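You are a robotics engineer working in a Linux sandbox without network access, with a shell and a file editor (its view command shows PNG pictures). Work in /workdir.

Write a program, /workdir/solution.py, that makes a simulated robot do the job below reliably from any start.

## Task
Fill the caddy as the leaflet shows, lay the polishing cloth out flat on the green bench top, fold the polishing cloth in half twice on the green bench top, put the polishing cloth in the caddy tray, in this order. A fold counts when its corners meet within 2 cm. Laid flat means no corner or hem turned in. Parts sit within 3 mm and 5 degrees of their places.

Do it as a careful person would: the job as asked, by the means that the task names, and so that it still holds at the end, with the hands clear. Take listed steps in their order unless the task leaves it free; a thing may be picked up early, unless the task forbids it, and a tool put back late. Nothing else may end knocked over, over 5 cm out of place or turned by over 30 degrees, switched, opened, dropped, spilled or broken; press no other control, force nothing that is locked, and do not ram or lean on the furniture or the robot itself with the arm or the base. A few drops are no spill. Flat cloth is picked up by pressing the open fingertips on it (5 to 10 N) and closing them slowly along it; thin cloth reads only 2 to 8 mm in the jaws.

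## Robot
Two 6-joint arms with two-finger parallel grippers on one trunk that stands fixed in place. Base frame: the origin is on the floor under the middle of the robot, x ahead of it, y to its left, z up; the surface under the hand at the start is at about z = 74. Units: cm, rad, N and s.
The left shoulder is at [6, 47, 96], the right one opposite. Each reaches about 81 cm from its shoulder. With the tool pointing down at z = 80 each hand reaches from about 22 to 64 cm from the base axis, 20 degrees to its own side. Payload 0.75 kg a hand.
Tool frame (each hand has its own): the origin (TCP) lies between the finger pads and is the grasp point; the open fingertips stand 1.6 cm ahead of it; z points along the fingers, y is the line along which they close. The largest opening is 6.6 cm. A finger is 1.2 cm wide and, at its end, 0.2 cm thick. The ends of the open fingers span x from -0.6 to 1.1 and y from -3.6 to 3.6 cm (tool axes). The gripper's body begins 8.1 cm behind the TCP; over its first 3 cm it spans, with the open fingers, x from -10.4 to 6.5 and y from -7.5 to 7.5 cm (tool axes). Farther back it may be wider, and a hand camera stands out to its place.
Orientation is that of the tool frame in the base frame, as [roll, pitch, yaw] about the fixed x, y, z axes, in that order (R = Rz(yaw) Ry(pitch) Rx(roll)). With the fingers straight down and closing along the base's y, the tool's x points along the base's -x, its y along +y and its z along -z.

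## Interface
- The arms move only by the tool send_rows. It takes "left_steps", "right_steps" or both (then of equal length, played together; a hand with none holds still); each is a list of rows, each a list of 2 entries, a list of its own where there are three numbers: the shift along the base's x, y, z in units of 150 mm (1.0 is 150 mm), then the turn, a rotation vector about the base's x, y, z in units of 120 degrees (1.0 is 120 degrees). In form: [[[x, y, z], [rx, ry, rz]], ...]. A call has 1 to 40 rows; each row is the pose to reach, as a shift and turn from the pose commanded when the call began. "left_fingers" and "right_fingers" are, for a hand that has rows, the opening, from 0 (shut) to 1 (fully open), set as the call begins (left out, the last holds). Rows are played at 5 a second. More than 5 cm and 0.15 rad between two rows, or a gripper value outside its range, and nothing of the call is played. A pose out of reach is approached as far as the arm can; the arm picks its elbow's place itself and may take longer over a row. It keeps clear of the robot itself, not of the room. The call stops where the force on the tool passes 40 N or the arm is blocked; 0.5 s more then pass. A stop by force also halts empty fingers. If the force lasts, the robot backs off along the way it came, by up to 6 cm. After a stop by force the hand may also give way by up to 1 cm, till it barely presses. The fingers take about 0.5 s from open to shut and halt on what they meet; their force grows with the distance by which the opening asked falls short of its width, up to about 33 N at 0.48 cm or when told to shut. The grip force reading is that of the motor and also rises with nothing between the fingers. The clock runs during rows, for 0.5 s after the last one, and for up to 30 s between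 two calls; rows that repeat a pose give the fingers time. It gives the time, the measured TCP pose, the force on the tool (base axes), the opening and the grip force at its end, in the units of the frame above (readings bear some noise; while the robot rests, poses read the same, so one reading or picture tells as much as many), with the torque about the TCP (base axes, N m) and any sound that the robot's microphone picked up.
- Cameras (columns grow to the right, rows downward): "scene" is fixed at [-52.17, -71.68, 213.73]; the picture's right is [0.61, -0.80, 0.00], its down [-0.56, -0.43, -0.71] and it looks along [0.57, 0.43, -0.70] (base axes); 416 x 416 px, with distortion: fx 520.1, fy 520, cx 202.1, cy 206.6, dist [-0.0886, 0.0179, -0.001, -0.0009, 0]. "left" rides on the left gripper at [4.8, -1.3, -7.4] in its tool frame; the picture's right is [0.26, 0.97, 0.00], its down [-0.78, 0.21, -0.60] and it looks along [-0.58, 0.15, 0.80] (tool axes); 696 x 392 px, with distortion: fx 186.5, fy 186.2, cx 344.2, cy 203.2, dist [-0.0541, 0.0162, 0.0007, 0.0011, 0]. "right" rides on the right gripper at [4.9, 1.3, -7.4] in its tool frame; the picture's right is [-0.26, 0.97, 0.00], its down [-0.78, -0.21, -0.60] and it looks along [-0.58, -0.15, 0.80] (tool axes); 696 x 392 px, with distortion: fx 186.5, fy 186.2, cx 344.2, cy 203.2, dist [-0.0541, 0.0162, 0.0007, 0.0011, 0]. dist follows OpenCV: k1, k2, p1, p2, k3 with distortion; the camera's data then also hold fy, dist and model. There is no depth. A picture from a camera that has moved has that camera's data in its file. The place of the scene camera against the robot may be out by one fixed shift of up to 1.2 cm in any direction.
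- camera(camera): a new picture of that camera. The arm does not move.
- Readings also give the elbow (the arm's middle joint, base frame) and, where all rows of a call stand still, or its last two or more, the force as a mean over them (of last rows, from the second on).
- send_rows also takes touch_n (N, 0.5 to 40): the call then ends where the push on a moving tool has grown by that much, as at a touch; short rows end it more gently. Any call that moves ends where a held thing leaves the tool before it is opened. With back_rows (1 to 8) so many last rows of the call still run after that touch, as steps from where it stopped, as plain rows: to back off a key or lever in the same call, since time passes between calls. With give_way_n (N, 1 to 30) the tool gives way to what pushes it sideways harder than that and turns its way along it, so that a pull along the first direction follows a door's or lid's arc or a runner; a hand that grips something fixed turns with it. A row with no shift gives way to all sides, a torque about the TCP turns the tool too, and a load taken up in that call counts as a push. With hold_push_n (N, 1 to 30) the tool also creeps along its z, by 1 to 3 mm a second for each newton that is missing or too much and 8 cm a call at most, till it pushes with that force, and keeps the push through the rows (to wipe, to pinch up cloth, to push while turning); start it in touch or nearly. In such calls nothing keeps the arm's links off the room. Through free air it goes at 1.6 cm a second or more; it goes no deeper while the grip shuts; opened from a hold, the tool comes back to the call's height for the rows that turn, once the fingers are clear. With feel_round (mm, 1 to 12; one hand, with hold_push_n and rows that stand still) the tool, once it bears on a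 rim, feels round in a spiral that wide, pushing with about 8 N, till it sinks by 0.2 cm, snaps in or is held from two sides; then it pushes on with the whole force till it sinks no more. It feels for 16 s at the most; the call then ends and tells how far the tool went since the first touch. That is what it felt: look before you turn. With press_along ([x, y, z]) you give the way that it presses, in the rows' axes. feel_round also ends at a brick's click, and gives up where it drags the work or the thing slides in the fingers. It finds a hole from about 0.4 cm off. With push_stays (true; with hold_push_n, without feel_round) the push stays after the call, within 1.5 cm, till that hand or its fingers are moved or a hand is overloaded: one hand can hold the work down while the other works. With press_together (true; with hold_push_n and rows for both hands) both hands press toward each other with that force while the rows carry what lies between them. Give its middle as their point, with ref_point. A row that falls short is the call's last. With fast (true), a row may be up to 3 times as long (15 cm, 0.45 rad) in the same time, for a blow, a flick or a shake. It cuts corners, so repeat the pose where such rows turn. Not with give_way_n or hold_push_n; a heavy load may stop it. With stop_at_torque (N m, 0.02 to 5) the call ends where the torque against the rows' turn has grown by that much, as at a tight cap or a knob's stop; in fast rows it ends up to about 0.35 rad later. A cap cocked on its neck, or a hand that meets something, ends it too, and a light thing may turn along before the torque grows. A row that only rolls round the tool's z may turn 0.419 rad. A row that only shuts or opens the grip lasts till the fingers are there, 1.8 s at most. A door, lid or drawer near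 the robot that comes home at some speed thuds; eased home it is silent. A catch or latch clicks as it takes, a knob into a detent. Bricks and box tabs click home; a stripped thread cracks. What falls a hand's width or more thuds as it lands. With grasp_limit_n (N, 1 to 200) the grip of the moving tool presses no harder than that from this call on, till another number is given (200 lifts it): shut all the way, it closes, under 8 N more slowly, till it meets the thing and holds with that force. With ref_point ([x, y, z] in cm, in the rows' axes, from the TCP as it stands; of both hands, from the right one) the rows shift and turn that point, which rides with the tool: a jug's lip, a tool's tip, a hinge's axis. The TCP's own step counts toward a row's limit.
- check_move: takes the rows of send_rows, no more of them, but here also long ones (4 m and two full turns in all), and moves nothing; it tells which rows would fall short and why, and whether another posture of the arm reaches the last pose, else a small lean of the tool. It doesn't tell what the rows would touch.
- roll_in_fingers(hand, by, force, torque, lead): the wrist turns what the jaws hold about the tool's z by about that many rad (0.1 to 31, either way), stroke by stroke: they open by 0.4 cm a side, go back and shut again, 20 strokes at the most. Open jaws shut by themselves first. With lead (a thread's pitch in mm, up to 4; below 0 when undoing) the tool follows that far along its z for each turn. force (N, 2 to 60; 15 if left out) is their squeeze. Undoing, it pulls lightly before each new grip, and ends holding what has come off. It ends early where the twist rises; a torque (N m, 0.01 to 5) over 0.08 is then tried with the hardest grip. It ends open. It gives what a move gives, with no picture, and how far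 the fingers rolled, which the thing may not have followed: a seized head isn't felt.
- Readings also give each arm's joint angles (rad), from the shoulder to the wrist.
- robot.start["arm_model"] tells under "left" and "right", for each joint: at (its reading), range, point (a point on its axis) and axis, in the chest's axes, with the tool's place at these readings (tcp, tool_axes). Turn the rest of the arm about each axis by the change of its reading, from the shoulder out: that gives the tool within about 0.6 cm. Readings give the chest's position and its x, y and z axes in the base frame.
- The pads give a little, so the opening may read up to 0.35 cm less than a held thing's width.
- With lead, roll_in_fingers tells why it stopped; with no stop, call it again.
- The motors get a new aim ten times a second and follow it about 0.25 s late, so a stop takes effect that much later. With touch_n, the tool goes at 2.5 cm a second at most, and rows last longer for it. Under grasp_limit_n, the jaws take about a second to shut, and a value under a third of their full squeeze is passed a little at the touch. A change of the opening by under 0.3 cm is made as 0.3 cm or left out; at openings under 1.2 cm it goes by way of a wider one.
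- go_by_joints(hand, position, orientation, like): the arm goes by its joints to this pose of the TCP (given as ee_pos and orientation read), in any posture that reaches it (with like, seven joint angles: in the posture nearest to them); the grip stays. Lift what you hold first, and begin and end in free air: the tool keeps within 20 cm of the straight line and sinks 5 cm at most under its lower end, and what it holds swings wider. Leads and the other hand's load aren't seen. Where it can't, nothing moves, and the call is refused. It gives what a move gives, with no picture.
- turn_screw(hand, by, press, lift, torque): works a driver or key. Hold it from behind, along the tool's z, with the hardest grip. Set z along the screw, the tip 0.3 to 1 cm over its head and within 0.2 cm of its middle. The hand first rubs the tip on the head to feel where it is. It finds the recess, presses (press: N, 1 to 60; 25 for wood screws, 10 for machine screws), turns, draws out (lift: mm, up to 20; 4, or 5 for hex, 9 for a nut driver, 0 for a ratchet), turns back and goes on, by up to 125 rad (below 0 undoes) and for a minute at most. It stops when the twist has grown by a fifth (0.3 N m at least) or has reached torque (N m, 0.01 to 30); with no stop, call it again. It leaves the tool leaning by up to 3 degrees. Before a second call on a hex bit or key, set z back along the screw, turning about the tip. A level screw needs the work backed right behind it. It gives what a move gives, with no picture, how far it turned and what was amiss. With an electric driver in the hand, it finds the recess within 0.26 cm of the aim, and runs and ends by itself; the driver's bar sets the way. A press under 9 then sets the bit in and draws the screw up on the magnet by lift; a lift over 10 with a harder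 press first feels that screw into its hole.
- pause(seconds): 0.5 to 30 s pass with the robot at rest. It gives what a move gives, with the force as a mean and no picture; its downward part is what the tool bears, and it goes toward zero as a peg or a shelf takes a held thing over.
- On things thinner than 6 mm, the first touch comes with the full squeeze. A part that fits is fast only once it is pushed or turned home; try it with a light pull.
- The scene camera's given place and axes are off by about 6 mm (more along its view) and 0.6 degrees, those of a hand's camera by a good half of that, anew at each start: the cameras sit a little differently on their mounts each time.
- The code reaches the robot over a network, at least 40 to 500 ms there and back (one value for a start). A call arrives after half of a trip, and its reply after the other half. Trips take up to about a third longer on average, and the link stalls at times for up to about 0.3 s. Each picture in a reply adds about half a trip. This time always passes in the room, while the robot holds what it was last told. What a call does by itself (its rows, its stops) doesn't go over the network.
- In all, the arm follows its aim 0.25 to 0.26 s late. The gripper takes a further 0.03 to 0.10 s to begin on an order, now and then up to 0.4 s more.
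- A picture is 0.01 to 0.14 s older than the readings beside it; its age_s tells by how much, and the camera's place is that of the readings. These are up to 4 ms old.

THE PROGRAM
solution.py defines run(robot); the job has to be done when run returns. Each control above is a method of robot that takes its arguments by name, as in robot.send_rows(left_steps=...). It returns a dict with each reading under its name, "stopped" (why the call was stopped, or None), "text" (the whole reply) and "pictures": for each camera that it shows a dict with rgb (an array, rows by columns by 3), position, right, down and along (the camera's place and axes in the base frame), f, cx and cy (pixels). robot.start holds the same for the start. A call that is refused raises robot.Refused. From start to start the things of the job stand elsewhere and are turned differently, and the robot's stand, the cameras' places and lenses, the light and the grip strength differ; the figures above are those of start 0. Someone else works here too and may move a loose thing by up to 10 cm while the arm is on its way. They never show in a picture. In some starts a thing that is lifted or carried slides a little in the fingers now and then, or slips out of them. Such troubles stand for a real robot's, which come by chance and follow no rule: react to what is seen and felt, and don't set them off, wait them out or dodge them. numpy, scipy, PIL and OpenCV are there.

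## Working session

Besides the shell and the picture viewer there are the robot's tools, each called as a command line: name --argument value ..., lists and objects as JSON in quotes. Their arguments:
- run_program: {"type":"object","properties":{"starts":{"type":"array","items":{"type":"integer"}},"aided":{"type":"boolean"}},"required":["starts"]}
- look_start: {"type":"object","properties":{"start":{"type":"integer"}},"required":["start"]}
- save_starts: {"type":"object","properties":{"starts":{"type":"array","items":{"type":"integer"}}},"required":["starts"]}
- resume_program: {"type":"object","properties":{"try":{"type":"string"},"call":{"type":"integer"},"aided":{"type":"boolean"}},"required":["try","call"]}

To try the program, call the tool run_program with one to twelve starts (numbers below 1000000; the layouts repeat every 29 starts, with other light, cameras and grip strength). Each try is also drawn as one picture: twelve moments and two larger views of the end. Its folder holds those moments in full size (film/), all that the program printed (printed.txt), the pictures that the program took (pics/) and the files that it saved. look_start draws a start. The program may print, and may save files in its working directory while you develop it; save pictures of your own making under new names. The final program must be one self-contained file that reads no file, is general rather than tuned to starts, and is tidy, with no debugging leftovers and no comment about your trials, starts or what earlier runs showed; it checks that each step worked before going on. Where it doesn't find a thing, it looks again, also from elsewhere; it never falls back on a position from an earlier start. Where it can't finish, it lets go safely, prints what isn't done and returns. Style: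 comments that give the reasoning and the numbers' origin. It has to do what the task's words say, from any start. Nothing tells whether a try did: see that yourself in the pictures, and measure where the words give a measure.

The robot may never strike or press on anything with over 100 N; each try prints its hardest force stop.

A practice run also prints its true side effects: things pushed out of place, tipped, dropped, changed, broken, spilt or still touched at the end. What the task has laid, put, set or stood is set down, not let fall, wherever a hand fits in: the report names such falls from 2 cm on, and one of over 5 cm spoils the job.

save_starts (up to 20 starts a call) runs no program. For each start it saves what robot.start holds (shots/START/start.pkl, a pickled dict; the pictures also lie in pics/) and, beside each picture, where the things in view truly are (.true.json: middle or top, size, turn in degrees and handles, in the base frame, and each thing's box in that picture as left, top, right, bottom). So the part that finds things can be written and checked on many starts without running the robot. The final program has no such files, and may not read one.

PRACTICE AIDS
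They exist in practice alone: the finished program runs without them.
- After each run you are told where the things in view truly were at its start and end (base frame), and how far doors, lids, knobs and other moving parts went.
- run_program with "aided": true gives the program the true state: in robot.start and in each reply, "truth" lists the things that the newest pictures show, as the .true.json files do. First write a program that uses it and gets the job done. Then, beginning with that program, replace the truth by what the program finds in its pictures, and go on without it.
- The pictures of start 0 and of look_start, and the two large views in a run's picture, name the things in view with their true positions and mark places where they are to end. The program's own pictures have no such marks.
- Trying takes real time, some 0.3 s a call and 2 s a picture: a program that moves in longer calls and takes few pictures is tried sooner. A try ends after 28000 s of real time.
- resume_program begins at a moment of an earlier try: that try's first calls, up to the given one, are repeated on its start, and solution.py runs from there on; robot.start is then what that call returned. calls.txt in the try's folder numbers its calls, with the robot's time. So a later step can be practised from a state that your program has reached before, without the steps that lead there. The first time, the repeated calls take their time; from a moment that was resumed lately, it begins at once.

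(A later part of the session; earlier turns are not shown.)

run_program --starts '[492,493,494,495,496,497,498,499,500,501,502,503]' --aided true

```text
start 492: the program ran to its end; ended at 452 s after 196 calls; force stops 1, the hardest at 40 N; side effects: none; picture: runs/033_start492/film.png
truly, at the start (base frame, cm): lemon oil bottle middle [61.1, 41.0, 79.9], turned -24.0 degrees; paste wax jar middle [31.7, 40.9, 78.2], turned 73.0 degrees; nut lubricant stick middle [56.0, 34.0, 79.2], turned 22.0 degrees; lacquer gloss bottle middle [39.4, 41.4, 80.7], turned 76.0 degrees; string cleaner bottle middle [48.0, 48.4, 75.2], turned -179.0 degrees; polishing cloth middle [53.0, -34.0, 75.7], its own corners [[45.8, -31.4, 74.1], [44.7, -39.9, 74.6], [62.9, -34.3, 74.1], [53.3, -21.1, 74.1]], 28% lying open; green bench top top [64.8, -1.5, 74.0], turned 90.0 degrees; caddy tray top [40.3, 19.0, 74.6], turned -90.0 degrees; care caddy middle [44.3, 19.0, 75.6], turned -90.0 degrees; brown work board middle [45.2, 38.3, 74.6], turned -91.0 degrees
truly, at the end (base frame, cm): lemon oil bottle middle [61.1, 41.0, 79.9], turned -24.0 degrees; paste wax jar middle [31.7, 40.9, 78.2], turned 73.0 degrees; nut lubricant stick middle [56.0, 34.0, 79.2], turned 22.0 degrees; lacquer gloss bottle middle [39.4, 41.4, 80.7], turned 76.0 degrees; string cleaner bottle middle [48.0, 48.4, 75.2], turned -179.0 degrees; polishing cloth middle [42.9, -10.0, 74.6], its own corners [[48.6, -1.5, 74.9], [39.1, -14.7, 75.5], [49.1, -1.2, 74.4], [48.9, -1.1, 74.5]], 25% lying open; green bench top top [64.8, -1.5, 74.0], turned 90.0 degrees; caddy tray top [40.3, 19.0, 74.6], turned -90.0 degrees; brown work board middle [45.2, 38.3, 74.6], turned -91.0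 degrees; care caddy middle [44.3, 19.0, 75.6], turned -90.0 degrees

start 493: the program ran to its end; ended at 513 s after 203 calls; force stops 0; side effects: none; picture: runs/033_start493/film.png
truly, at the start (base frame, cm): lemon oil bottle middle [49.4, 45.1, 78.7], turned -179.0 degrees; paste wax jar middle [52.0, 36.8, 78.2], turned -92.0 degrees; nut lubricant stick middle [57.6, 35.3, 79.2], turned -158.0 degrees; lacquer gloss bottle middle [59.7, 42.1, 80.7], turned -89.0 degrees; string cleaner bottle middle [32.9, 48.2, 75.2], turned 2.0 degrees; polishing cloth middle [46.2, -36.1, 75.9], its own corners [[39.7, -31.5, 74.1], [37.3, -40.2, 75.9], [53.5, -36.1, 74.1], [47.8, -24.8, 74.1]], 24% lying open; green bench top top [64.8, -1.5, 74.0], turned 90.0 degrees; caddy tray top [40.3, 19.0, 74.6], turned -90.0 degrees; care caddy middle [44.3, 19.0, 75.6], turned -90.0 degrees; brown work board middle [45.3, 38.5, 74.6], turned -90.0 degrees
truly, at the end (base frame, cm): lemon oil bottle middle [49.4, 45.1, 78.7], turned -179.0 degrees; paste wax jar middle [52.0, 36.8, 78.2], turned -92.0 degrees; nut lubricant stick middle [57.6, 35.3, 79.2], turned -158.0 degrees; lacquer gloss bottle middle [59.7, 42.1, 80.7], turned -89.0 degrees; string cleaner bottle middle [32.9, 48.2, 75.2], turned 2.0 degrees; polishing cloth middle [43.8, -13.1, 74.2], its own corners [[60.3, 1.3, 74.5], [57.8, -29.8, 74.1], [30.3, -27.2, 74.1], [29.8, 4.0, 74.1]], 94% lying open; green bench top top [64.8, -1.5, 74.0], turned 90.0 degrees; caddy tray top [40.3, 19.0, 74.6], turned -90.0 degrees; brown work board middle [45.3, 38.5, 74.6], turned -90.0 degrees

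start 494: the program ran to its end; ended at 553 s after 236 calls; force stops 0; side effects: none; picture: runs/033_start494/film.png
truly, at the start (base frame, cm): lemon oil bottle middle [51.5, 51.6, 79.9], turned 171.0 degrees; paste wax jar middle [28.1, 44.5, 78.2], turned -110.0 degrees; nut lubricant stick middle [45.3, 51.8, 79.2], turned 58.0 degrees; lacquer gloss bottle middle [35.6, 45.7, 80.7], turned -36.0 degrees; string cleaner bottle middle [61.0, 50.3, 78.5], turned 148.0 degrees; polishing cloth middle [52.0, -25.7, 76.0], its own corners [[46.1, -22.5, 74.1], [44.2, -31.6, 74.6], [60.4, -23.8, 74.1], [50.5, -14.5, 74.4]], 24% lying open; green bench top top [64.8, 8.5, 74.0], turned 90.0 degrees; caddy tray top [40.3, 29.0, 74.6], turned -90.0 degrees; brown work board middle [43.7, 47.4, 74.6], turned -88.0 degrees; care caddy middle [44.3, 29.0, 75.6], turned -90.0 degrees
truly, at the end (base frame, cm): lemon oil bottle middle [51.5, 51.6, 79.9], turned 171.0 degrees; paste wax jar middle [28.1, 44.5, 78.2], turned -110.0 degrees; nut lubricant stick middle [45.3, 51.8, 79.2], turned 58.0 degrees; lacquer gloss bottle middle [35.6, 45.7, 80.7], turned -36.0 degrees; string cleaner bottle middle [61.0, 50.3, 78.5], turned 148.0 degrees; polishing cloth middle [46.1, -9.7, 74.3], its own corners [[33.2, 7.1, 74.7], [50.3, 2.2, 74.2], [51.3, -23.1, 74.2], [30.8, -24.0, 74.1]], 79% lying open; green bench top top [64.8, 8.5, 74.0], turned 90.0 degrees; caddy tray top [40.3, 29.0, 74.6], turned -90.0 degrees; brown work board middle [43.7, 47.4, 74.6], turned -88.0 degrees; care caddy middle [44.3, 29.0, 75.6], turned -90.0 degrees

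start 495: the program ran to its end; ended at 482 s after 207 calls; force stops 0; side effects: none; picture: runs/033_start495/film.png
truly, at the start (base frame, cm): lemon oil bottle middle [52.3, 42.7, 79.9], turned -121.0 degrees; paste wax jar middle [31.7, 42.3, 78.2], turned -119.0 degrees; nut lubricant stick middle [61.7, 42.2, 78.0], turned 82.0 degrees; lacquer gloss bottle middle [56.8, 35.3, 80.7], turned -30.0 degrees; string cleaner bottle middle [46.1, 39.6, 79.7], turned 16.0 degrees; polishing cloth middle [46.0, -33.5, 76.1], its own corners [[41.5, -28.0, 74.1], [36.7, -35.5, 75.7], [53.8, -36.6, 74.1], [52.7, -22.2, 74.1]], 23% lying open; green bench top top [64.8, -1.5, 74.0], turned 90.0 degrees; caddy tray top [40.3, 19.0, 74.6], turned -90.0 degrees; care caddy middle [44.3, 19.0, 75.6], turned -90.0 degrees
truly, at the end (base frame, cm): lemon oil bottle middle [52.3, 42.7, 79.9], turned -121.0 degrees; paste wax jar middle [31.7, 42.3, 78.2], turned -119.0 degrees; nut lubricant stick middle [61.7, 42.2, 78.0], turned 82.0 degrees; lacquer gloss bottle middle [56.8, 35.3, 80.7], turned -30.0 degrees; string cleaner bottle middle [46.1, 39.6, 79.7], turned 16.0 degrees; polishing cloth middle [43.7, -18.8, 76.1], its own corners [[42.8, -13.6, 74.1], [44.7, -12.1, 74.7], [44.2, -10.0, 74.7], [42.5, -20.6, 74.6]], 18% lying open; green bench top top [64.8, -1.5, 74.0], turned 90.0 degrees; caddy tray top [40.3, 19.0, 74.6], turned -90.0 degrees; brown work board middle [44.2, 38.5, 74.6], turned -90.0 degrees

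start 496: the program ran to its end; ended at 534 s after 218 calls; force stops 0; side effects: none; picture: runs/033_start496/film.png
truly, at the start (base frame, cm): lemon oil bottle middle [52.8, 34.0, 79.9], turned 15.0 degrees; paste wax jar middle [27.8, 47.7, 75.9], turned 2.0 degrees; nut lubricant stick middle [45.3, 44.1, 78.0], turned 90.0 degrees; lacquer gloss bottle middle [38.8, 42.2, 80.7], turned 62.0 degrees; string cleaner bottle middle [61.7, 28.8, 75.2], turned 2.0 degrees; polishing cloth middle [50.5, -34.6, 75.9], its own corners [[43.2, -30.9, 74.1], [43.2, -40.6, 74.8], [60.1, -34.5, 74.1], [49.8, -22.3, 74.1]], 25% lying open; green bench top top [64.8, -1.5, 74.0], turned 90.0 degrees; caddy tray top [40.3, 19.0, 74.6], turned -90.0 degrees; care caddy middle [44.3, 19.0, 75.6], turned -90.0 degrees; brown work board middle [46.8, 38.0, 74.6], turned -89.0 degrees
truly, at the end (base frame, cm): lemon oil bottle middle [52.8, 34.0, 79.9], turned 15.0 degrees; paste wax jar middle [27.8, 47.7, 75.9], turned 2.0 degrees; nut lubricant stick middle [45.3, 44.1, 78.0], turned 90.0 degrees; lacquer gloss bottle middle [38.8, 42.2, 80.7], turned 62.0 degrees; string cleaner bottle middle [61.7, 28.8, 75.2], turned 2.0 degrees; polishing cloth middle [48.7, -16.4, 75.5], its own corners [[49.0, -0.7, 74.1], [56.6, -16.6, 74.1], [32.4, -25.2, 74.1], [44.0, -18.0, 74.4]], 36% lying open; green bench top top [64.8, -1.5, 74.0], turned 90.0 degrees; caddy tray top [40.3, 19.0, 74.6], turned -90.0 degrees; brown work board middle [46.8, 38.0, 74.6], turned -89.0 degrees

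start 497: the program ran to its end; ended at 745 s after 281 calls; force stops 0; side effects: none; picture: runs/033_start497/film.png
truly, at the start (base frame, cm): lemon oil bottle middle [41.9, 48.0, 79.9], turned 49.0 degrees; paste wax jar middle [29.7, 43.8, 78.2], turned -108.0 degrees; nut lubricant stick middle [31.9, 38.3, 77.2], turned 3.0 degrees; lacquer gloss bottle middle [52.9, 46.1, 80.7], turned 122.0 degrees; string cleaner bottle middle [55.8, 39.6, 79.7], turned 176.0 degrees; polishing cloth middle [42.6, -28.1, 75.9], its own corners [[35.7, -21.2, 74.1], [33.5, -29.8, 75.4], [43.4, -25.6, 79.2], [47.2, -18.1, 74.1]], 21% lying open; green bench top top [64.8, 3.5, 74.0], turned 90.0 degrees; caddy tray top [40.3, 24.0, 74.6], turned -90.0 degrees; care caddy middle [44.3, 24.0, 75.6], turned -90.0 degrees; brown work board middle [45.2, 43.5, 74.6], turned -89.0 degrees
truly, at the end (base frame, cm): lemon oil bottle middle [41.9, 48.0, 79.9], turned 49.0 degrees; paste wax jar middle [29.7, 43.8, 78.2], turned -108.0 degrees; nut lubricant stick middle [31.8, 38.3, 77.2], turned 2.0 degrees; lacquer gloss bottle middle [52.9, 46.1, 80.7], turned 122.0 degrees; string cleaner bottle middle [55.8, 39.6, 79.7], turned 176.0 degrees; polishing cloth middle [39.4, 18.3, 76.3], its own corners [[42.1, 30.1, 74.7], [45.2, 28.5, 74.7], [46.6, 10.1, 74.1], [48.5, 9.5, 75.9]], 29% lying open; green bench top top [64.8, 3.5, 74.0], turned 90.0 degrees; caddy tray top [40.2, 23.8, 74.6], turned -90.0 degrees; care caddy middle [44.2, 23.8, 75.6], turned -90.0 degrees; folded red t-shirt middle [46.2, -59.4, 76.9], turned -89.0 degrees; folded red t-shirt middle [47.9, -58.9, 74.9], turned -91.0 degrees; brown work board middle [45.2, 43.5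, 74.6], turned -89.0 degrees

start 498: the program ran to its end; ended at 513 s after 209 calls; force stops 1, the hardest at 40 N; side effects: none; picture: runs/033_start498/film.png
truly, at the start (base frame, cm): lemon oil bottle middle [52.3, 43.2, 79.9], turned -158.0 degrees; paste wax jar middle [46.1, 48.8, 75.9], turned 0.0 degrees; nut lubricant stick middle [58.7, 35.5, 79.2], turned 179.0 degrees; lacquer gloss bottle middle [37.2, 33.8, 80.7], turned -166.0 degrees; string cleaner bottle middle [28.1, 36.2, 78.5], turned 79.0 degrees; polishing cloth middle [45.0, -30.5, 75.9], its own corners [[38.5, -26.4, 74.1], [36.2, -35.4, 75.9], [53.7, -29.9, 74.1], [45.9, -20.5, 74.3]], 23% lying open; green bench top top [64.8, -1.5, 74.0], turned 90.0 degrees; caddy tray top [40.3, 19.0, 74.6], turned -90.0 degrees; care caddy middle [44.3, 19.0, 75.6], turned -90.0 degrees; brown work board middle [45.3, 38.5, 74.6], turned -90.0 degrees; caddy leaflet middle [78.6, 17.6, 87.3], turned -98.0 degrees
truly, at the end (base frame, cm): lemon oil bottle middle [52.3, 43.2, 79.9], turned -158.0 degrees; paste wax jar middle [46.1, 48.8, 75.9], turned 0.0 degrees; nut lubricant stick middle [58.7, 35.5, 79.2], turned 179.0 degrees; lacquer gloss bottle middle [37.2, 33.8, 80.7], turned -166.0 degrees; string cleaner bottle middle [28.1, 36.2, 78.5], turned 79.0 degrees; polishing cloth middle [42.4, -9.1, 74.5], its own corners [[38.1, -7.5, 75.1], [50.0, -0.6, 74.7], [48.2, -1.1, 74.3], [48.5, -1.1, 74.1]], 26% lying open; green bench top top [64.8, -1.5, 74.0], turned 90.0 degrees; caddy tray top [40.3, 19.0, 74.6], turned -90.0 degrees; brown work board middle [45.3, 38.5, 74.6], turned -90.0 degrees

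start 499: the program ran to its end; ended at 598 s after 271 calls; force stops 0; side effects: none; picture: runs/033_start499/film.png
truly, at the start (base frame, cm): lemon oil bottle middle [37.5, 34.1, 79.9], turned 27.0 degrees; paste wax jar middle [53.5, 33.6, 78.2], turned 101.0 degrees; nut lubricant stick middle [62.3, 32.7, 78.0], turned -40.0 degrees; lacquer gloss bottle middle [58.7, 39.6, 80.7], turned -139.0 degrees; string cleaner bottle middle [40.9, 41.7, 79.7], turned 80.0 degrees; polishing cloth middle [45.3, -33.8, 76.0], its own corners [[38.0, -29.2, 74.1], [38.0, -39.3, 74.3], [54.6, -35.7, 74.1], [45.6, -21.9, 74.5]], 23% lying open; green bench top top [64.8, -1.5, 74.0], turned 90.0 degrees; caddy tray top [40.3, 19.0, 74.6], turned -90.0 degrees; care caddy middle [44.3, 19.0, 75.6], turned -90.0 degrees; brown work board middle [45.3, 38.5, 74.6], turned -90.0 degrees
truly, at the end (base frame, cm): lemon oil bottle middle [37.5, 34.1, 79.9], turned 27.0 degrees; paste wax jar middle [53.5, 33.6, 78.2], turned 101.0 degrees; nut lubricant stick middle [62.3, 32.7, 78.0], turned -40.0 degrees; lacquer gloss bottle middle [58.7, 39.6, 80.7], turned -139.0 degrees; string cleaner bottle middle [40.9, 41.7, 79.7], turned 80.0 degrees; polishing cloth middle [38.1, 16.7, 75.1], its own corners [[46.3, 25.0, 74.7], [33.4, 11.1, 77.0], [42.6, 27.1, 74.7], [41.8, 27.5, 75.2]], 28% lying open; green bench top top [64.8, -1.5, 74.0], turned 90.0 degrees; caddy tray top [40.1, 18.6, 74.6], turned -89.0 degrees; care caddy middle [44.1, 18.7, 75.6], turned -89.0 degrees; folded red t-shirt middle [46.2, -64.4, 76.9], turned -89.0 degrees; folded red t-shirt middle [47.9, -63.9, 74.9], turned -91.0 degrees; brown work board middle [45.3,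 38.5, 74.6], turned -90.0 degrees; caddy leaflet middle [79.2, 21.2, 87.3], turned -88.0 degrees

start 500: the program ran to its end; ended at 592 s after 278 calls; force stops 0; side effects: none; picture: runs/033_start500/film.png
truly, at the start (base frame, cm): lemon oil bottle middle [59.8, 38.3, 79.9], turned 170.0 degrees; paste wax jar middle [30.1, 39.0, 78.2], turned -13.0 degrees; nut lubricant stick middle [55.8, 48.2, 75.0], turned 0.0 degrees; lacquer gloss bottle middle [30.7, 51.7, 75.6], turned 180.0 degrees; string cleaner bottle middle [49.4, 39.2, 79.7], turned 95.0 degrees; polishing cloth middle [45.9, -29.5, 75.8], its own corners [[37.4, -26.8, 74.1], [37.5, -36.6, 75.2], [54.8, -28.5, 74.1], [43.7, -21.0, 74.1]], 26% lying open; green bench top top [64.8, -1.5, 74.0], turned 90.0 degrees; caddy tray top [40.3, 19.0, 74.6], turned -90.0 degrees; care caddy middle [44.3, 19.0, 75.6], turned -90.0 degrees; brown work board middle [45.3, 38.5, 74.6], turned -90.0 degrees
truly, at the end (base frame, cm): lemon oil bottle middle [59.8, 38.3, 79.9], turned 170.0 degrees; paste wax jar middle [30.1, 39.0, 78.2], turned -13.0 degrees; nut lubricant stick middle [55.8, 48.2, 75.0], turned 0.0 degrees; lacquer gloss bottle middle [30.7, 51.7, 75.6], turned 180.0 degrees; string cleaner bottle middle [49.4, 39.2, 79.7], turned 95.0 degrees; polishing cloth middle [38.1, 15.9, 75.7], its own corners [[43.4, 24.7, 74.9], [47.0, 21.9, 75.7], [46.3, 18.2, 75.8], [41.7, 24.2, 74.9]], 25% lying open; green bench top top [64.8, -1.5, 74.0], turned 90.0 degrees; caddy tray top [40.3, 18.9, 74.6], turned -90.0 degrees; care caddy middle [44.3, 18.9, 75.6], turned -90.0 degrees; folded red t-shirt middle [46.2, -64.4, 76.9], turned -89.0 degrees; folded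 red t-shirt middle [47.9, -63.9, 74.9], turned -91.0 degrees; brown work board middle [45.3, 38.5, 74.6], turned -90.0 degrees; caddy leaflet middle [76.7, 25.7, 87.3], turned -86.0 degrees

start 501: the program ran to its end; ended at 756 s after 317 calls; force stops 0; side effects: none; picture: runs/033_start501/film.png
truly, at the start (base frame, cm): lemon oil bottle middle [37.1, 48.7, 75.4], turned -179.0 degrees; paste wax jar middle [31.6, 40.5, 78.2], turned 97.0 degrees; nut lubricant stick middle [42.5, 39.6, 79.2], turned -93.0 degrees; lacquer gloss bottle middle [37.7, 36.8, 80.7], turned -176.0 degrees; string cleaner bottle middle [54.6, 33.7, 77.2], turned 5.0 degrees; polishing cloth middle [52.8, -35.8, 76.0], its own corners [[47.1, -30.6, 74.1], [43.2, -37.1, 75.1], [61.6, -38.5, 74.1], [53.5, -26.1, 74.1]], 22% lying open; green bench top top [64.8, -1.5, 74.0], turned 90.0 degrees; caddy tray top [40.3, 19.0, 74.6], turned -90.0 degrees; care caddy middle [44.3, 19.0, 75.6], turned -90.0 degrees; brown work board middle [45.5, 38.5, 74.6], turned -90.0 degrees
truly, at the end (base frame, cm): lemon oil bottle middle [37.1, 48.7, 75.4], turned -179.0 degrees; paste wax jar middle [31.6, 40.5, 78.2], turned 97.0 degrees; nut lubricant stick middle [42.5, 39.6, 79.2], turned -93.0 degrees; lacquer gloss bottle middle [37.7, 36.8, 80.7], turned -176.0 degrees; string cleaner bottle middle [54.6, 33.7, 77.2], turned 5.0 degrees; polishing cloth middle [39.1, 16.9, 75.2], its own corners [[46.8, 25.1, 76.4], [31.8, 13.0, 77.1], [47.0, 25.0, 74.9], [46.6, 25.9, 75.5]], 27% lying open; green bench top top [64.8, -1.5, 74.0], turned 90.0 degrees; caddy tray top [40.3, 19.0, 74.6], turned -90.0 degrees; care caddy middle [44.3, 19.0, 75.6],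 turned -90.0 degrees; folded red t-shirt middle [46.2, -64.4, 76.9], turned -89.0 degrees; folded red t-shirt middle [47.9, -63.9, 74.9], turned -91.0 degrees; brown work board middle [45.5, 38.5, 74.6], turned -90.0 degrees

start 502: the program ran to its end; ended at 430 s after 185 calls; force stops 0; side effects: none; picture: runs/033_start502/film.png
truly, at the start (base frame, cm): lemon oil bottle middle [67.3, 49.2, 75.4], turned -91.0 degrees; paste wax jar middle [34.6, 44.0, 78.2], turned 95.0 degrees; nut lubricant stick middle [42.2, 54.5, 78.0], turned -19.0 degrees; lacquer gloss bottle middle [51.6, 61.5, 75.6], turned -1.0 degrees; string cleaner bottle middle [33.1, 52.2, 79.7], turned 112.0 degrees; polishing cloth middle [55.7, -24.7, 75.9], its own corners [[50.2, -20.1, 74.1], [46.4, -28.8, 74.1], [63.3, -29.1, 74.1], [61.2, -13.4, 74.1]], 26% lying open; green bench top top [64.8, 8.5, 74.0], turned 90.0 degrees; caddy tray top [40.3, 29.0, 74.6], turned -90.0 degrees; care caddy middle [44.3, 29.0, 75.6], turned -90.0 degrees; brown work board middle [44.9, 48.3, 74.6], turned -91.0 degrees
truly, at the end (base frame, cm): lemon oil bottle middle [67.3, 49.2, 75.4], turned -91.0 degrees; paste wax jar middle [34.6, 44.0, 78.2], turned 95.0 degrees; nut lubricant stick middle [42.2, 54.5, 78.0], turned -19.0 degrees; lacquer gloss bottle middle [51.6, 61.5, 75.6], turned -1.0 degrees; string cleaner bottle middle [33.1, 52.2, 79.7], turned 112.0 degrees; polishing cloth middle [45.3, -14.8, 76.0], its own corners [[34.0, -16.8, 75.2], [50.4, -12.3, 74.5], [37.7, -14.9, 74.7], [40.3, -15.9, 77.7]], 20% lying open; green bench top top [64.8, 8.5, 74.0], turned 90.0 degrees; caddy tray top [40.3, 29.0, 74.6], turned -90.0 degrees; brown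 work board middle [44.9, 48.3, 74.6], turned -91.0 degrees; care caddy middle [44.3, 29.0, 75.6], turned -90.0 degrees

start 503: the program ran to its end; ended at 666 s after 265 calls; force stops 1, the hardest at 40 N; side effects: none; picture: runs/033_start503/film.png
truly, at the start (base frame, cm): lemon oil bottle middle [43.5, 39.5, 78.7], turned 89.0 degrees; paste wax jar middle [35.1, 28.8, 78.2], turned 11.0 degrees; nut lubricant stick middle [57.5, 35.6, 79.2], turned 23.0 degrees; lacquer gloss bottle middle [54.8, 29.4, 80.7], turned -135.0 degrees; string cleaner bottle middle [61.2, 43.8, 75.2], turned -178.0 degrees; polishing cloth middle [47.9, -40.7, 75.9], its own corners [[40.6, -36.2, 74.2], [39.3, -45.9, 74.1], [55.9, -41.4, 74.1], [51.8, -28.3, 74.1]], 26% lying open; green bench top top [64.8, -6.5, 74.0], turned 90.0 degrees; caddy tray top [40.3, 14.0, 74.6], turned -90.0 degrees; brown work board middle [47.3, 32.9, 74.6], turned -87.0 degrees; care caddy middle [44.3, 14.0, 75.6], turned -90.0 degrees; caddy leaflet middle [77.3, 17.9, 87.3], turned -85.0 degrees
truly, at the end (base frame, cm): lemon oil bottle middle [43.5, 39.5, 78.7], turned 89.0 degrees; paste wax jar middle [35.1, 28.8, 78.2], turned 11.0 degrees; nut lubricant stick middle [57.5, 35.6, 79.2], turned 23.0 degrees; lacquer gloss bottle middle [54.8, 29.4, 80.7], turned -135.0 degrees; string cleaner bottle middle [61.2, 43.8, 75.2], turned -178.0 degrees; polishing cloth middle [37.5, 12.6, 75.1], its own corners [[44.7, 22.1, 74.7], [30.4, 6.2, 76.0], [42.6, 22.9, 75.1], [45.1, 22.0, 75.2]], 27% lying open; green bench top top [64.8, -6.5, 74.0], turned 90.0 degrees; caddy tray top [40.3, 14.0, 74.6], turned -90.0 degrees; care caddy middle [44.3,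 14.0, 75.6], turned -90.0 degrees; folded red t-shirt middle [46.2, -69.4, 76.9], turned -89.0 degrees; brown work board middle [47.3, 32.9, 74.6], turned -87.0 degrees; folded red t-shirt middle [47.9, -68.9, 74.9], turned -91.0 degrees; caddy leaflet middle [77.3, 17.9, 87.3], turned -85.0 degrees
```

```bash
cd /workdir; for s in 492 498 499 500; do echo "=== $s"; sed -n '/^FLAT/,$p' runs/033_start$s/log.txt | grep -v "level\|sighted\|pressed\|  step\|  down\|  ways" | cut -c1-210; done
```

```text
=== 492
FLAT 116 286.6
  shut [[[-0.25, -0.2, 0.05], 0.34, 3.9], [[0.23, 0.17, 0.3], 0.29, 6.4]]
  up [0.29, 0.27] 311.2 T[[58.1,3.8,0.1],[30.3,3.4,0.3],[30.8,-28.1,0.1],[58.6,-27.6,0.4]] open 0.89 top 76.5
  hang 317.6 [0.0, 0.0] 28.66 T[[29.6,2.8,2.8],[29.7,2.1,2.7],[61.5,3.1,2.1],[61.0,3.6,1.8]] open 0.1 top 92.4
  laid T[[29.7,0.1,0.1],[29.6,-0.3,0.1],[61.4,-0.5,0.3],[61.2,-0.1,0.7]] open 0.48 top 76.9
LOOK fold1 136 339.4 2 0.5 [31.62, 15.12, 31.81, 15.83] 0.62 T[[29.7,0.8,0.1],[29.6,0.4,0.1],[61.3,-1.4,0.4],[61.3,-1.4,0.6]] open 0.51 top 75.3
  end left 138 [0.2, 0.4] 0.9599999785423279 [29.62, -1.8, 74.2] 25.78 [1.02, 0.74, 1.57, 0.54, 0.52, 2.09]
  end right 140 [-0.2, -0.2] 0.9200000166893005 [30.28, -13.71, 74.2] 8.59 [0.97, 0.48, 2.03, -0.13, 0.41, 2.64]
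  pinned [-4.6, 7.1, 9.7] [0.35, -0.97, 0.27] T[[30.0,0.4,0.2],[29.9,0.1,0.1],[61.3,-1.4,0.4],[61.3,-1.4,0.6]] open 0.51 top 75.4
  shut [[1.81, 0.57, 0.38, 9.6]] 368.4
  peeled 11.06 [2.25, -6.75, 7.79] 0.25 3.12 T[[30.0,-0.3,0.5],[30.1,-0.7,0.1],[60.4,-1.8,0.4],[60.4,-1.8,0.6]] open 0.43 top 82.9
  taken 0.21 [-0.5, -0.31, 0.52] 377.6 T[[30.3,-1.3,0.4],[29.8,-1.7,0.3],[60.4,-1.8,0.4],[60.3,-1.7,0.7]] open 0.42 top 83.0
  lifted 160 0.19 0.23 T[[32.8,-0.2,5.2],[29.6,-3.2,0.1],[60.4,-1.8,0.4],[60.3,-1.7,0.7]] open 0.46 top 81.6
  dragged T[[22.5,-0.7,11.3],[22.1,-10.9,0.4],[49.0,-0.6,0.4],[48.6,-0.4,0.7]] open 0.43 top 86.3
  far 166 [49.18, -0.66, 74.0] [49.79, -15.51, 74.0] T[[31.9,-0.8,11.9],[30.1,-12.1,1.1],[49.0,-0.6,0.4],[48.5,-0.4,0.7]] open 0.33 top 86.8
  laid [46.79, -3.36, 74.0] [46.93, -3.26, 75.03] T[[46.6,-1.0,1.8],[37.4,-12.8,1.8],[49.0,-0.6,0.4],[48.6,-0.4,0.6]] open 0.25 top 76.9
  released T[[48.5,-0.9,0.9],[39.1,-14.2,1.5],[49.0,-0.6,0.4],[48.7,-0.5,0.5]] open 0.25 top 76.6
  short 174  (row 24: joint 5 at its end (1 is at the shoulder); short by 0.7 cm and 0.035 rad) [[0.81, 0.61, 0.27, 0.01, 2.2, 0.02]]
LOOK fold2 176 410.9 1 0.25 [14.85, 16.03, 16.15, 15.84] 1.84 T[[48.5,-0.9,0.9],[39.1,-14.2,1.5],[49.0,-0.6,0.4],[48.7,-0.5,0.5]] open 0.25 top 76.6
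  end right 178 [0.0, 0.0] 0.9300000071525574 [38.25, -16.06, 74.2] 10.31 [0.76, 0.51, 1.99, 0.1, 0.32, 1.95]
TROUBLE  the left hand can't reach the cloth's end
LOOK trouble 186 431.5 1 0.25 [14.91, 16.18, 16.09, 15.77] 1.85 T[[48.5,-0.9,0.9],[39.1,-14.2,1.5],[49.0,-0.6,0.4],[48.7,-0.5,0.5]] open 0.25 top 76.6
  end right 188 [-0.2, 0.0] 0.9399999976158142 [38.32, -16.01, 74.2] 10.31 [0.76, 0.51, 1.98, 0.1, 0.32, 1.94]
TROUBLE  the left hand can't reach the cloth's end
LOOK trouble 196 451.7 1 0.25 [14.87, 16.11, 16.06, 15.77] 1.67 T[[48.5,-0.9,0.9],[39.1,-14.2,1.5],[49.0,-0.6,0.4],[48.7,-0.5,0.5]] open 0.25 top 76.6
=== 498
FLAT 126 321.9
  shut [[[0.09, -0.26, 0.21], 0.56, 3.1], [[-0.08, 0.0, -0.17], 0.27, 11.3]]
  up [0.22, 0.26] 350.8 T[[30.5,4.3,0.1],[58.4,3.3,0.3],[57.0,-27.9,0.1],[29.7,-27.4,0.1]] open 0.9 top 77.1
  hang 357.5 [0.0, 0.0] 29.15 T[[29.8,2.8,2.6],[30.2,3.9,2.3],[61.2,4.8,2.8],[61.5,4.5,2.0]] open 0.09 top 92.0
  laid T[[29.6,-3.1,0.1],[29.9,-1.2,0.3],[61.2,-1.2,0.3],[61.2,-1.0,0.1]] open 0.47 top 76.9
LOOK fold1 148 380.4 2 0.47 [31.39, 14.47, 31.26, 14.85] 0.74 T[[29.2,-2.4,0.1],[29.7,-0.6,0.2],[60.9,-2.0,0.3],[60.9,-1.7,0.1]] open 0.51 top 75.5
  end left 150 [0.2, 0.6] 0.9700000286102295 [29.19, -3.7, 74.2] 25.78 [1.06, 0.77, 1.51, 0.47, 0.52, 2.23]
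  end right 152 [0.0, -0.4] 0.9599999785423279 [30.51, -14.92, 74.2] 8.59 [0.94, 0.46, 2.07, -0.1, 0.39, 2.54]
  pinned [-4.0, 6.5, 10.0] [0.45, -1.01, 0.39] T[[29.8,-3.0,0.1],[29.9,-1.2,0.5],[60.9,-2.0,0.3],[60.9,-1.7,0.1]] open 0.51 top 75.5
  shut [[1.33, 0.06, 0.77, 10.3]] 418.2
  peeled 10.8 [2.95, -6.73, 7.24] 0.18 2.99 T[[29.8,-3.0,0.7],[29.8,-1.6,0.9],[60.9,-2.0,0.3],[60.9,-1.7,0.1]] open 0.47 top 81.8
  taken 0.21 [-0.78, -0.42, 0.65] 433.5 T[[29.4,-3.7,0.7],[31.0,-2.5,2.2],[60.6,-1.8,0.3],[60.7,-1.6,0.1]] open 0.45 top 81.8
  lifted 174 0.19 0.18 T[[29.2,-3.1,0.1],[32.6,-1.9,6.2],[60.6,-1.8,0.3],[60.7,-1.6,0.1]] open 0.48 top 81.3
  dragged T[[18.7,-7.2,-0.8],[23.0,-1.9,12.1],[49.1,-0.8,0.3],[49.5,-0.7,0.1]] open 0.46 top 86.1
  far 180 [49.4, -1.03, 74.0] [51.48, -16.2, 74.0] T[[24.7,-12.6,-1.5],[31.9,-1.7,12.2],[49.1,-0.8,0.3],[49.4,-0.7,0.1]] open 0.38 top 86.4
  laid [47.28, -3.94, 74.0] [46.93, -3.9, 74.82] T[[36.4,-8.4,1.8],[46.5,-1.4,2.3],[49.0,-0.8,0.3],[49.5,-0.7,0.1]] open 0.27 top 77.2
  released T[[38.9,-7.3,1.1],[50.7,-0.3,0.7],[48.9,-0.8,0.3],[49.2,-0.8,0.1]] open 0.26 top 76.9
LOOK fold2 189 467.9 1 0.25 [15.26, 15.94, 15.95, 15.47] 0.98 T[[38.9,-7.3,1.1],[50.7,-0.3,0.7],[48.9,-0.8,0.3],[49.2,-0.8,0.1]] open 0.26 top 76.9
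  end right 191 [0.2, 0.2] 0.9399999976158142 [37.89, -15.57, 74.2] 10.31 [0.79, 0.51, 1.98, 0.01, 0.31, 2.11]
TROUBLE  the left hand can't reach the cloth's end
LOOK trouble 199 490.2 1 0.25 [15.3, 16.14, 15.94, 15.46] 1.01 T[[38.9,-7.3,1.1],[50.7,-0.3,0.7],[48.9,-0.8,0.3],[49.2,-0.8,0.1]] open 0.26 top 76.9
  end right 201 [0.0, 0.2] 0.9399999976158142 [38.02, -15.55, 74.2] 10.31 [0.78, 0.52, 1.98, 0.01, 0.32, 2.1]
TROUBLE  the left hand can't reach the cloth's end
LOOK trouble 209 512.0 1 0.25 [15.16, 16.06, 15.95, 15.43] 0.97 T[[38.9,-7.3,1.1],[50.7,-0.3,0.7],[48.9,-0.8,0.3],[49.2,-0.8,0.1]] open 0.26 top 76.9
=== 499
FLAT 171 400.8
  shut [[[0.22, -0.18, -0.11], 0.81, 32.6], [[0.09, 0.12, 0.4], 0.0, 21.9]]
  up [0.17, 0.0] 423.9 T[[55.1,6.0,0.1],[28.3,3.5,0.2],[29.4,-28.2,0.1],[59.9,-24.9,0.2]] open 0.93 top 76.1
  shut [[[0.48, 0.32, 0.41], 0.22, 32.8]]
  up [0.22] 438.3 T[[55.7,5.5,0.1],[27.8,3.0,0.3],[31.3,-28.7,0.1],[58.3,-25.9,0.1]] open 0.9 top 76.2
  hang 444.6 [0.0, 0.0] 28.78 T[[31.3,12.9,8.2],[30.4,2.8,1.3],[62.2,2.6,2.3],[59.8,7.0,2.4]] open 0.19 top 91.7
  laid T[[29.0,-2.3,0.1],[30.0,-2.6,0.1],[61.9,-3.4,0.2],[60.5,-1.7,0.7]] open 0.51 top 76.9
LOOK fold1 205 466.3 2 0.49 [32.7, 14.64, 31.14, 15.55] 1.28 T[[29.3,-1.9,0.2],[30.0,-2.5,0.1],[61.9,-4.1,0.2],[60.8,-3.0,0.9]] open 0.51 top 76.1
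  end left 207 [0.6, 0.6] 0.9700000286102295 [28.98, -4.52, 74.2] 25.78 [1.07, 0.79, 1.47, 0.45, 0.54, 2.25]
  end right 209 [-0.2, 0.0] 0.8999999761581421 [30.45, -15.93, 74.2] 8.59 [0.93, 0.45, 2.11, -0.1, 0.37, 2.53]
  pinned [-4.3, 7.9, 9.6] [0.5, -0.96, -0.05] T[[29.8,-2.4,0.3],[30.4,-2.9,0.1],[61.9,-4.1,0.2],[60.8,-3.0,0.9]] open 0.5 top 76.1
  shut [[1.74, 0.52, 0.22, 7.7]] 494.6
  peeled 10.66 [2.52, -6.49, 7.66] 0.2 2.92 T[[29.9,-2.6,0.3],[30.5,-3.2,0.1],[61.0,-4.9,0.1],[59.9,-4.0,1.0]] open 0.44 top 82.5
  taken 0.22 [-0.83, -0.17, 0.22] 507.3 T[[30.2,-2.6,1.2],[30.2,-3.5,0.1],[61.0,-4.9,0.1],[59.8,-3.9,1.0]] open 0.44 top 82.5
  lifted 229 0.2 0.2 T[[32.9,-1.6,5.0],[29.6,-5.6,0.1],[61.0,-4.9,0.1],[59.7,-3.9,0.9]] open 0.46 top 81.3
  dragged T[[22.5,-1.8,11.3],[21.9,-12.2,-2.1],[49.0,-4.3,0.1],[47.6,-3.3,0.9]] open 0.41 top 86.9
  far 235 [48.91, -4.65, 74.0] [48.0, -17.5, 74.0] T[[32.0,-2.2,11.6],[27.1,-15.6,0.1],[49.0,-4.3,0.1],[47.6,-3.3,0.9]] open 0.33 top 87.3
  laid [46.23, -7.07, 74.0] [46.11, -6.97, 74.8] T[[46.8,-4.1,1.9],[33.9,-15.5,2.1],[49.0,-4.2,0.1],[47.7,-3.3,0.7]] open 0.25 top 76.9
  released T[[49.5,-4.1,0.8],[35.1,-16.2,1.9],[48.6,-3.9,0.1],[47.4,-3.0,0.5]] open 0.27 top 77.0
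LOOK fold2 244 537.8 1 0.26 [14.87, 16.75, 16.66, 16.08] 2.45 T[[49.5,-4.1,0.8],[35.1,-16.2,1.9],[48.6,-3.9,0.1],[47.4,-3.0,0.5]] open 0.27 top 77.0
  end right 246 [0.2, -0.2] 0.9599999785423279 [35.35, -17.79, 74.2] 10.31 [0.82, 0.45, 2.11, -0.24, 0.26, 2.54]
  end left 248 [0.6, 0.2] 0.9399999976158142 [35.75, -5.05, 74.2] 22.35 [1.07, 0.83, 1.36, -0.06, 0.47, 2.61]
  shut [[1.59, -0.09, 0.81, 9.1], [1.75, 0.98, 0.59, 8.6]] 566.3
  up 0.42 0.39 T[[49.4,-4.6,0.3],[35.1,-16.3,3.5],[47.8,-3.6,0.1],[46.3,-2.8,0.5]] open 0.25 top 78.0
  hanging 0.42 0.39 T[[45.4,-4.1,5.3],[44.1,-16.7,21.0],[44.9,-3.0,6.4],[46.8,-2.4,8.6]] open 0.08 top 96.1
  hang 576.9 [90.0, -90.0] 13.16 T[[51.4,27.3,8.3],[47.4,12.3,21.6],[50.7,27.7,9.3],[52.8,28.0,12.0]] open 0.08 top 98.5
  laid T[[46.9,24.5,0.7],[32.4,13.7,4.8],[43.9,27.3,0.7],[43.2,28.0,1.2]] open 0.25 top 79.9
  in tray T[[46.1,24.9,0.7],[33.2,11.0,3.0],[42.4,27.0,0.7],[41.6,27.4,1.2]] open 0.28 top 77.7
END 271 597.5 T[[46.1,24.9,0.7],[33.2,11.0,3.0],[42.4,27.0,0.7],[41.6,27.4,1.2]] open 0.28 top 77.7
=== 500
FLAT 187 410.6
  shut [[[0.07, 0.07, -0.17], 0.3, 6.0], [[0.33, 0.14, 0.25], 0.24, 29.0]]
  up [0.27, 0.24] 437.1 T[[31.6,-28.2,0.1],[59.2,-26.5,0.9],[58.7,4.8,0.1],[30.9,3.6,0.1]] open 0.91 top 76.5
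  hang 443.4 [0.0, 0.0] 28.73 T[[61.4,2.2,1.6],[60.2,3.3,1.4],[28.9,2.3,2.9],[29.8,1.7,2.9]] open 0.11 top 92.6
  laid T[[61.6,-0.4,0.1],[60.6,-0.0,1.0],[29.3,-0.3,0.1],[29.8,-1.5,0.1]] open 0.48 top 77.6
LOOK fold1 210 464.2 2 0.5 [32.18, 14.73, 31.78, 15.44] 0.52 T[[61.7,-0.4,0.1],[60.7,-0.2,1.0],[29.4,-0.3,0.1],[29.9,-1.5,0.1]] open 0.51 top 75.6
  end left 212 [0.2, 0.4] 0.949999988079071 [29.4, -2.92, 74.2] 25.78 [1.05, 0.75, 1.54, 0.47, 0.5, 2.24]
  end right 214 [-0.2, -0.6] 0.9399999976158142 [31.01, -14.35, 74.2] 8.59 [0.94, 0.48, 2.04, -0.08, 0.4, 2.49]
  pinned [-3.7, 7.7, 10.6] [0.56, -1.01, -0.1] T[[61.7,-0.4,0.1],[60.7,-0.2,1.0],[29.6,-0.5,0.2],[30.1,-1.6,0.1]] open 0.51 top 75.6
  shut [[1.06, 0.42, 0.51, 9.2]] 493.0
  peeled 10.99 [2.81, -6.62, 7.64] 0.24 3.12 T[[61.2,-0.7,0.1],[60.1,-0.5,1.1],[29.6,-1.4,0.2],[30.1,-2.5,0.1]] open 0.44 top 82.3
  taken 0.27 [-0.94, -0.15, 0.13] 505.7 T[[61.2,-0.7,0.1],[60.1,-0.5,1.1],[30.1,-2.2,0.9],[29.8,-2.9,0.1]] open 0.44 top 82.3
  lifted 235 0.19 0.22 T[[61.2,-0.7,0.1],[60.1,-0.5,1.1],[32.9,-0.9,5.1],[30.3,-4.3,0.1]] open 0.48 top 81.2
  dragged T[[49.8,-1.6,0.1],[48.7,-1.4,1.1],[22.4,-1.0,11.4],[23.0,-11.0,-0.1]] open 0.41 top 86.5
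  far 241 [49.47, -1.28, 74.0] [49.94, -16.32, 74.0] T[[49.8,-1.6,0.1],[48.7,-1.4,1.1],[32.1,-1.2,11.8],[28.6,-11.8,0.9]] open 0.34 top 86.8
  laid [47.05, -3.96, 74.0] [46.83, -3.83, 74.58] T[[49.8,-1.6,0.1],[48.7,-1.4,1.4],[46.8,-1.4,1.6],[37.0,-11.4,1.3]] open 0.26 top 76.2
  released T[[49.6,-1.2,0.1],[48.7,-1.0,0.9],[47.8,-1.1,0.5],[37.6,-11.7,1.2]] open 0.26 top 76.0
LOOK fold2 250 536.5 1 0.26 [16.12, 16.18, 15.68, 15.64] 0.49 T[[49.6,-1.2,0.1],[48.7,-1.0,0.9],[47.8,-1.1,0.5],[37.6,-11.7,1.2]] open 0.26 top 76.0
  end right 252 [-0.2, -0.2] 0.949999988079071 [36.18, -15.54, 74.2] 10.31 [0.79, 0.52, 1.96, 0.12, 0.42, 2.05]
  end left 254 [0.2, 0.2] 0.9700000286102295 [34.81, -3.44, 74.2] 22.35 [1.06, 0.8, 1.42, -0.01, 0.49, 2.72]
  shut [[1.55, -0.18, 0.95, 10.0], [1.66, 0.53, 0.51, 8.1]] 560.6
  up 0.95 0.38 T[[49.4,-1.9,0.1],[48.5,-1.8,0.9],[48.4,-3.2,0.6],[36.3,-11.8,1.0]] open 0.25 top 76.9
  hanging 0.92 0.35 T[[44.3,-2.7,3.6],[44.2,-6.4,1.5],[44.7,-6.3,3.8],[47.0,-1.9,9.1]] open 0.08 top 95.1
  hang 571.0 [90.0, -90.0] 12.54 T[[48.6,25.5,5.9],[47.3,21.9,3.5],[47.8,22.0,5.8],[51.6,25.8,11.5]] open 0.08 top 97.2
  laid T[[42.8,25.0,0.8],[47.3,20.5,1.4],[46.1,17.2,3.1],[43.1,23.6,1.1]] open 0.24 top 78.7
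  in tray T[[42.6,25.0,0.9],[46.3,22.2,1.7],[45.6,18.5,1.8],[40.9,24.4,0.9]] open 0.25 top 78.1
END 278 592.3 T[[42.6,25.0,0.9],[46.3,22.2,1.7],[45.6,18.5,1.8],[40.9,24.4,0.9]] open 0.25 top 78.1
```

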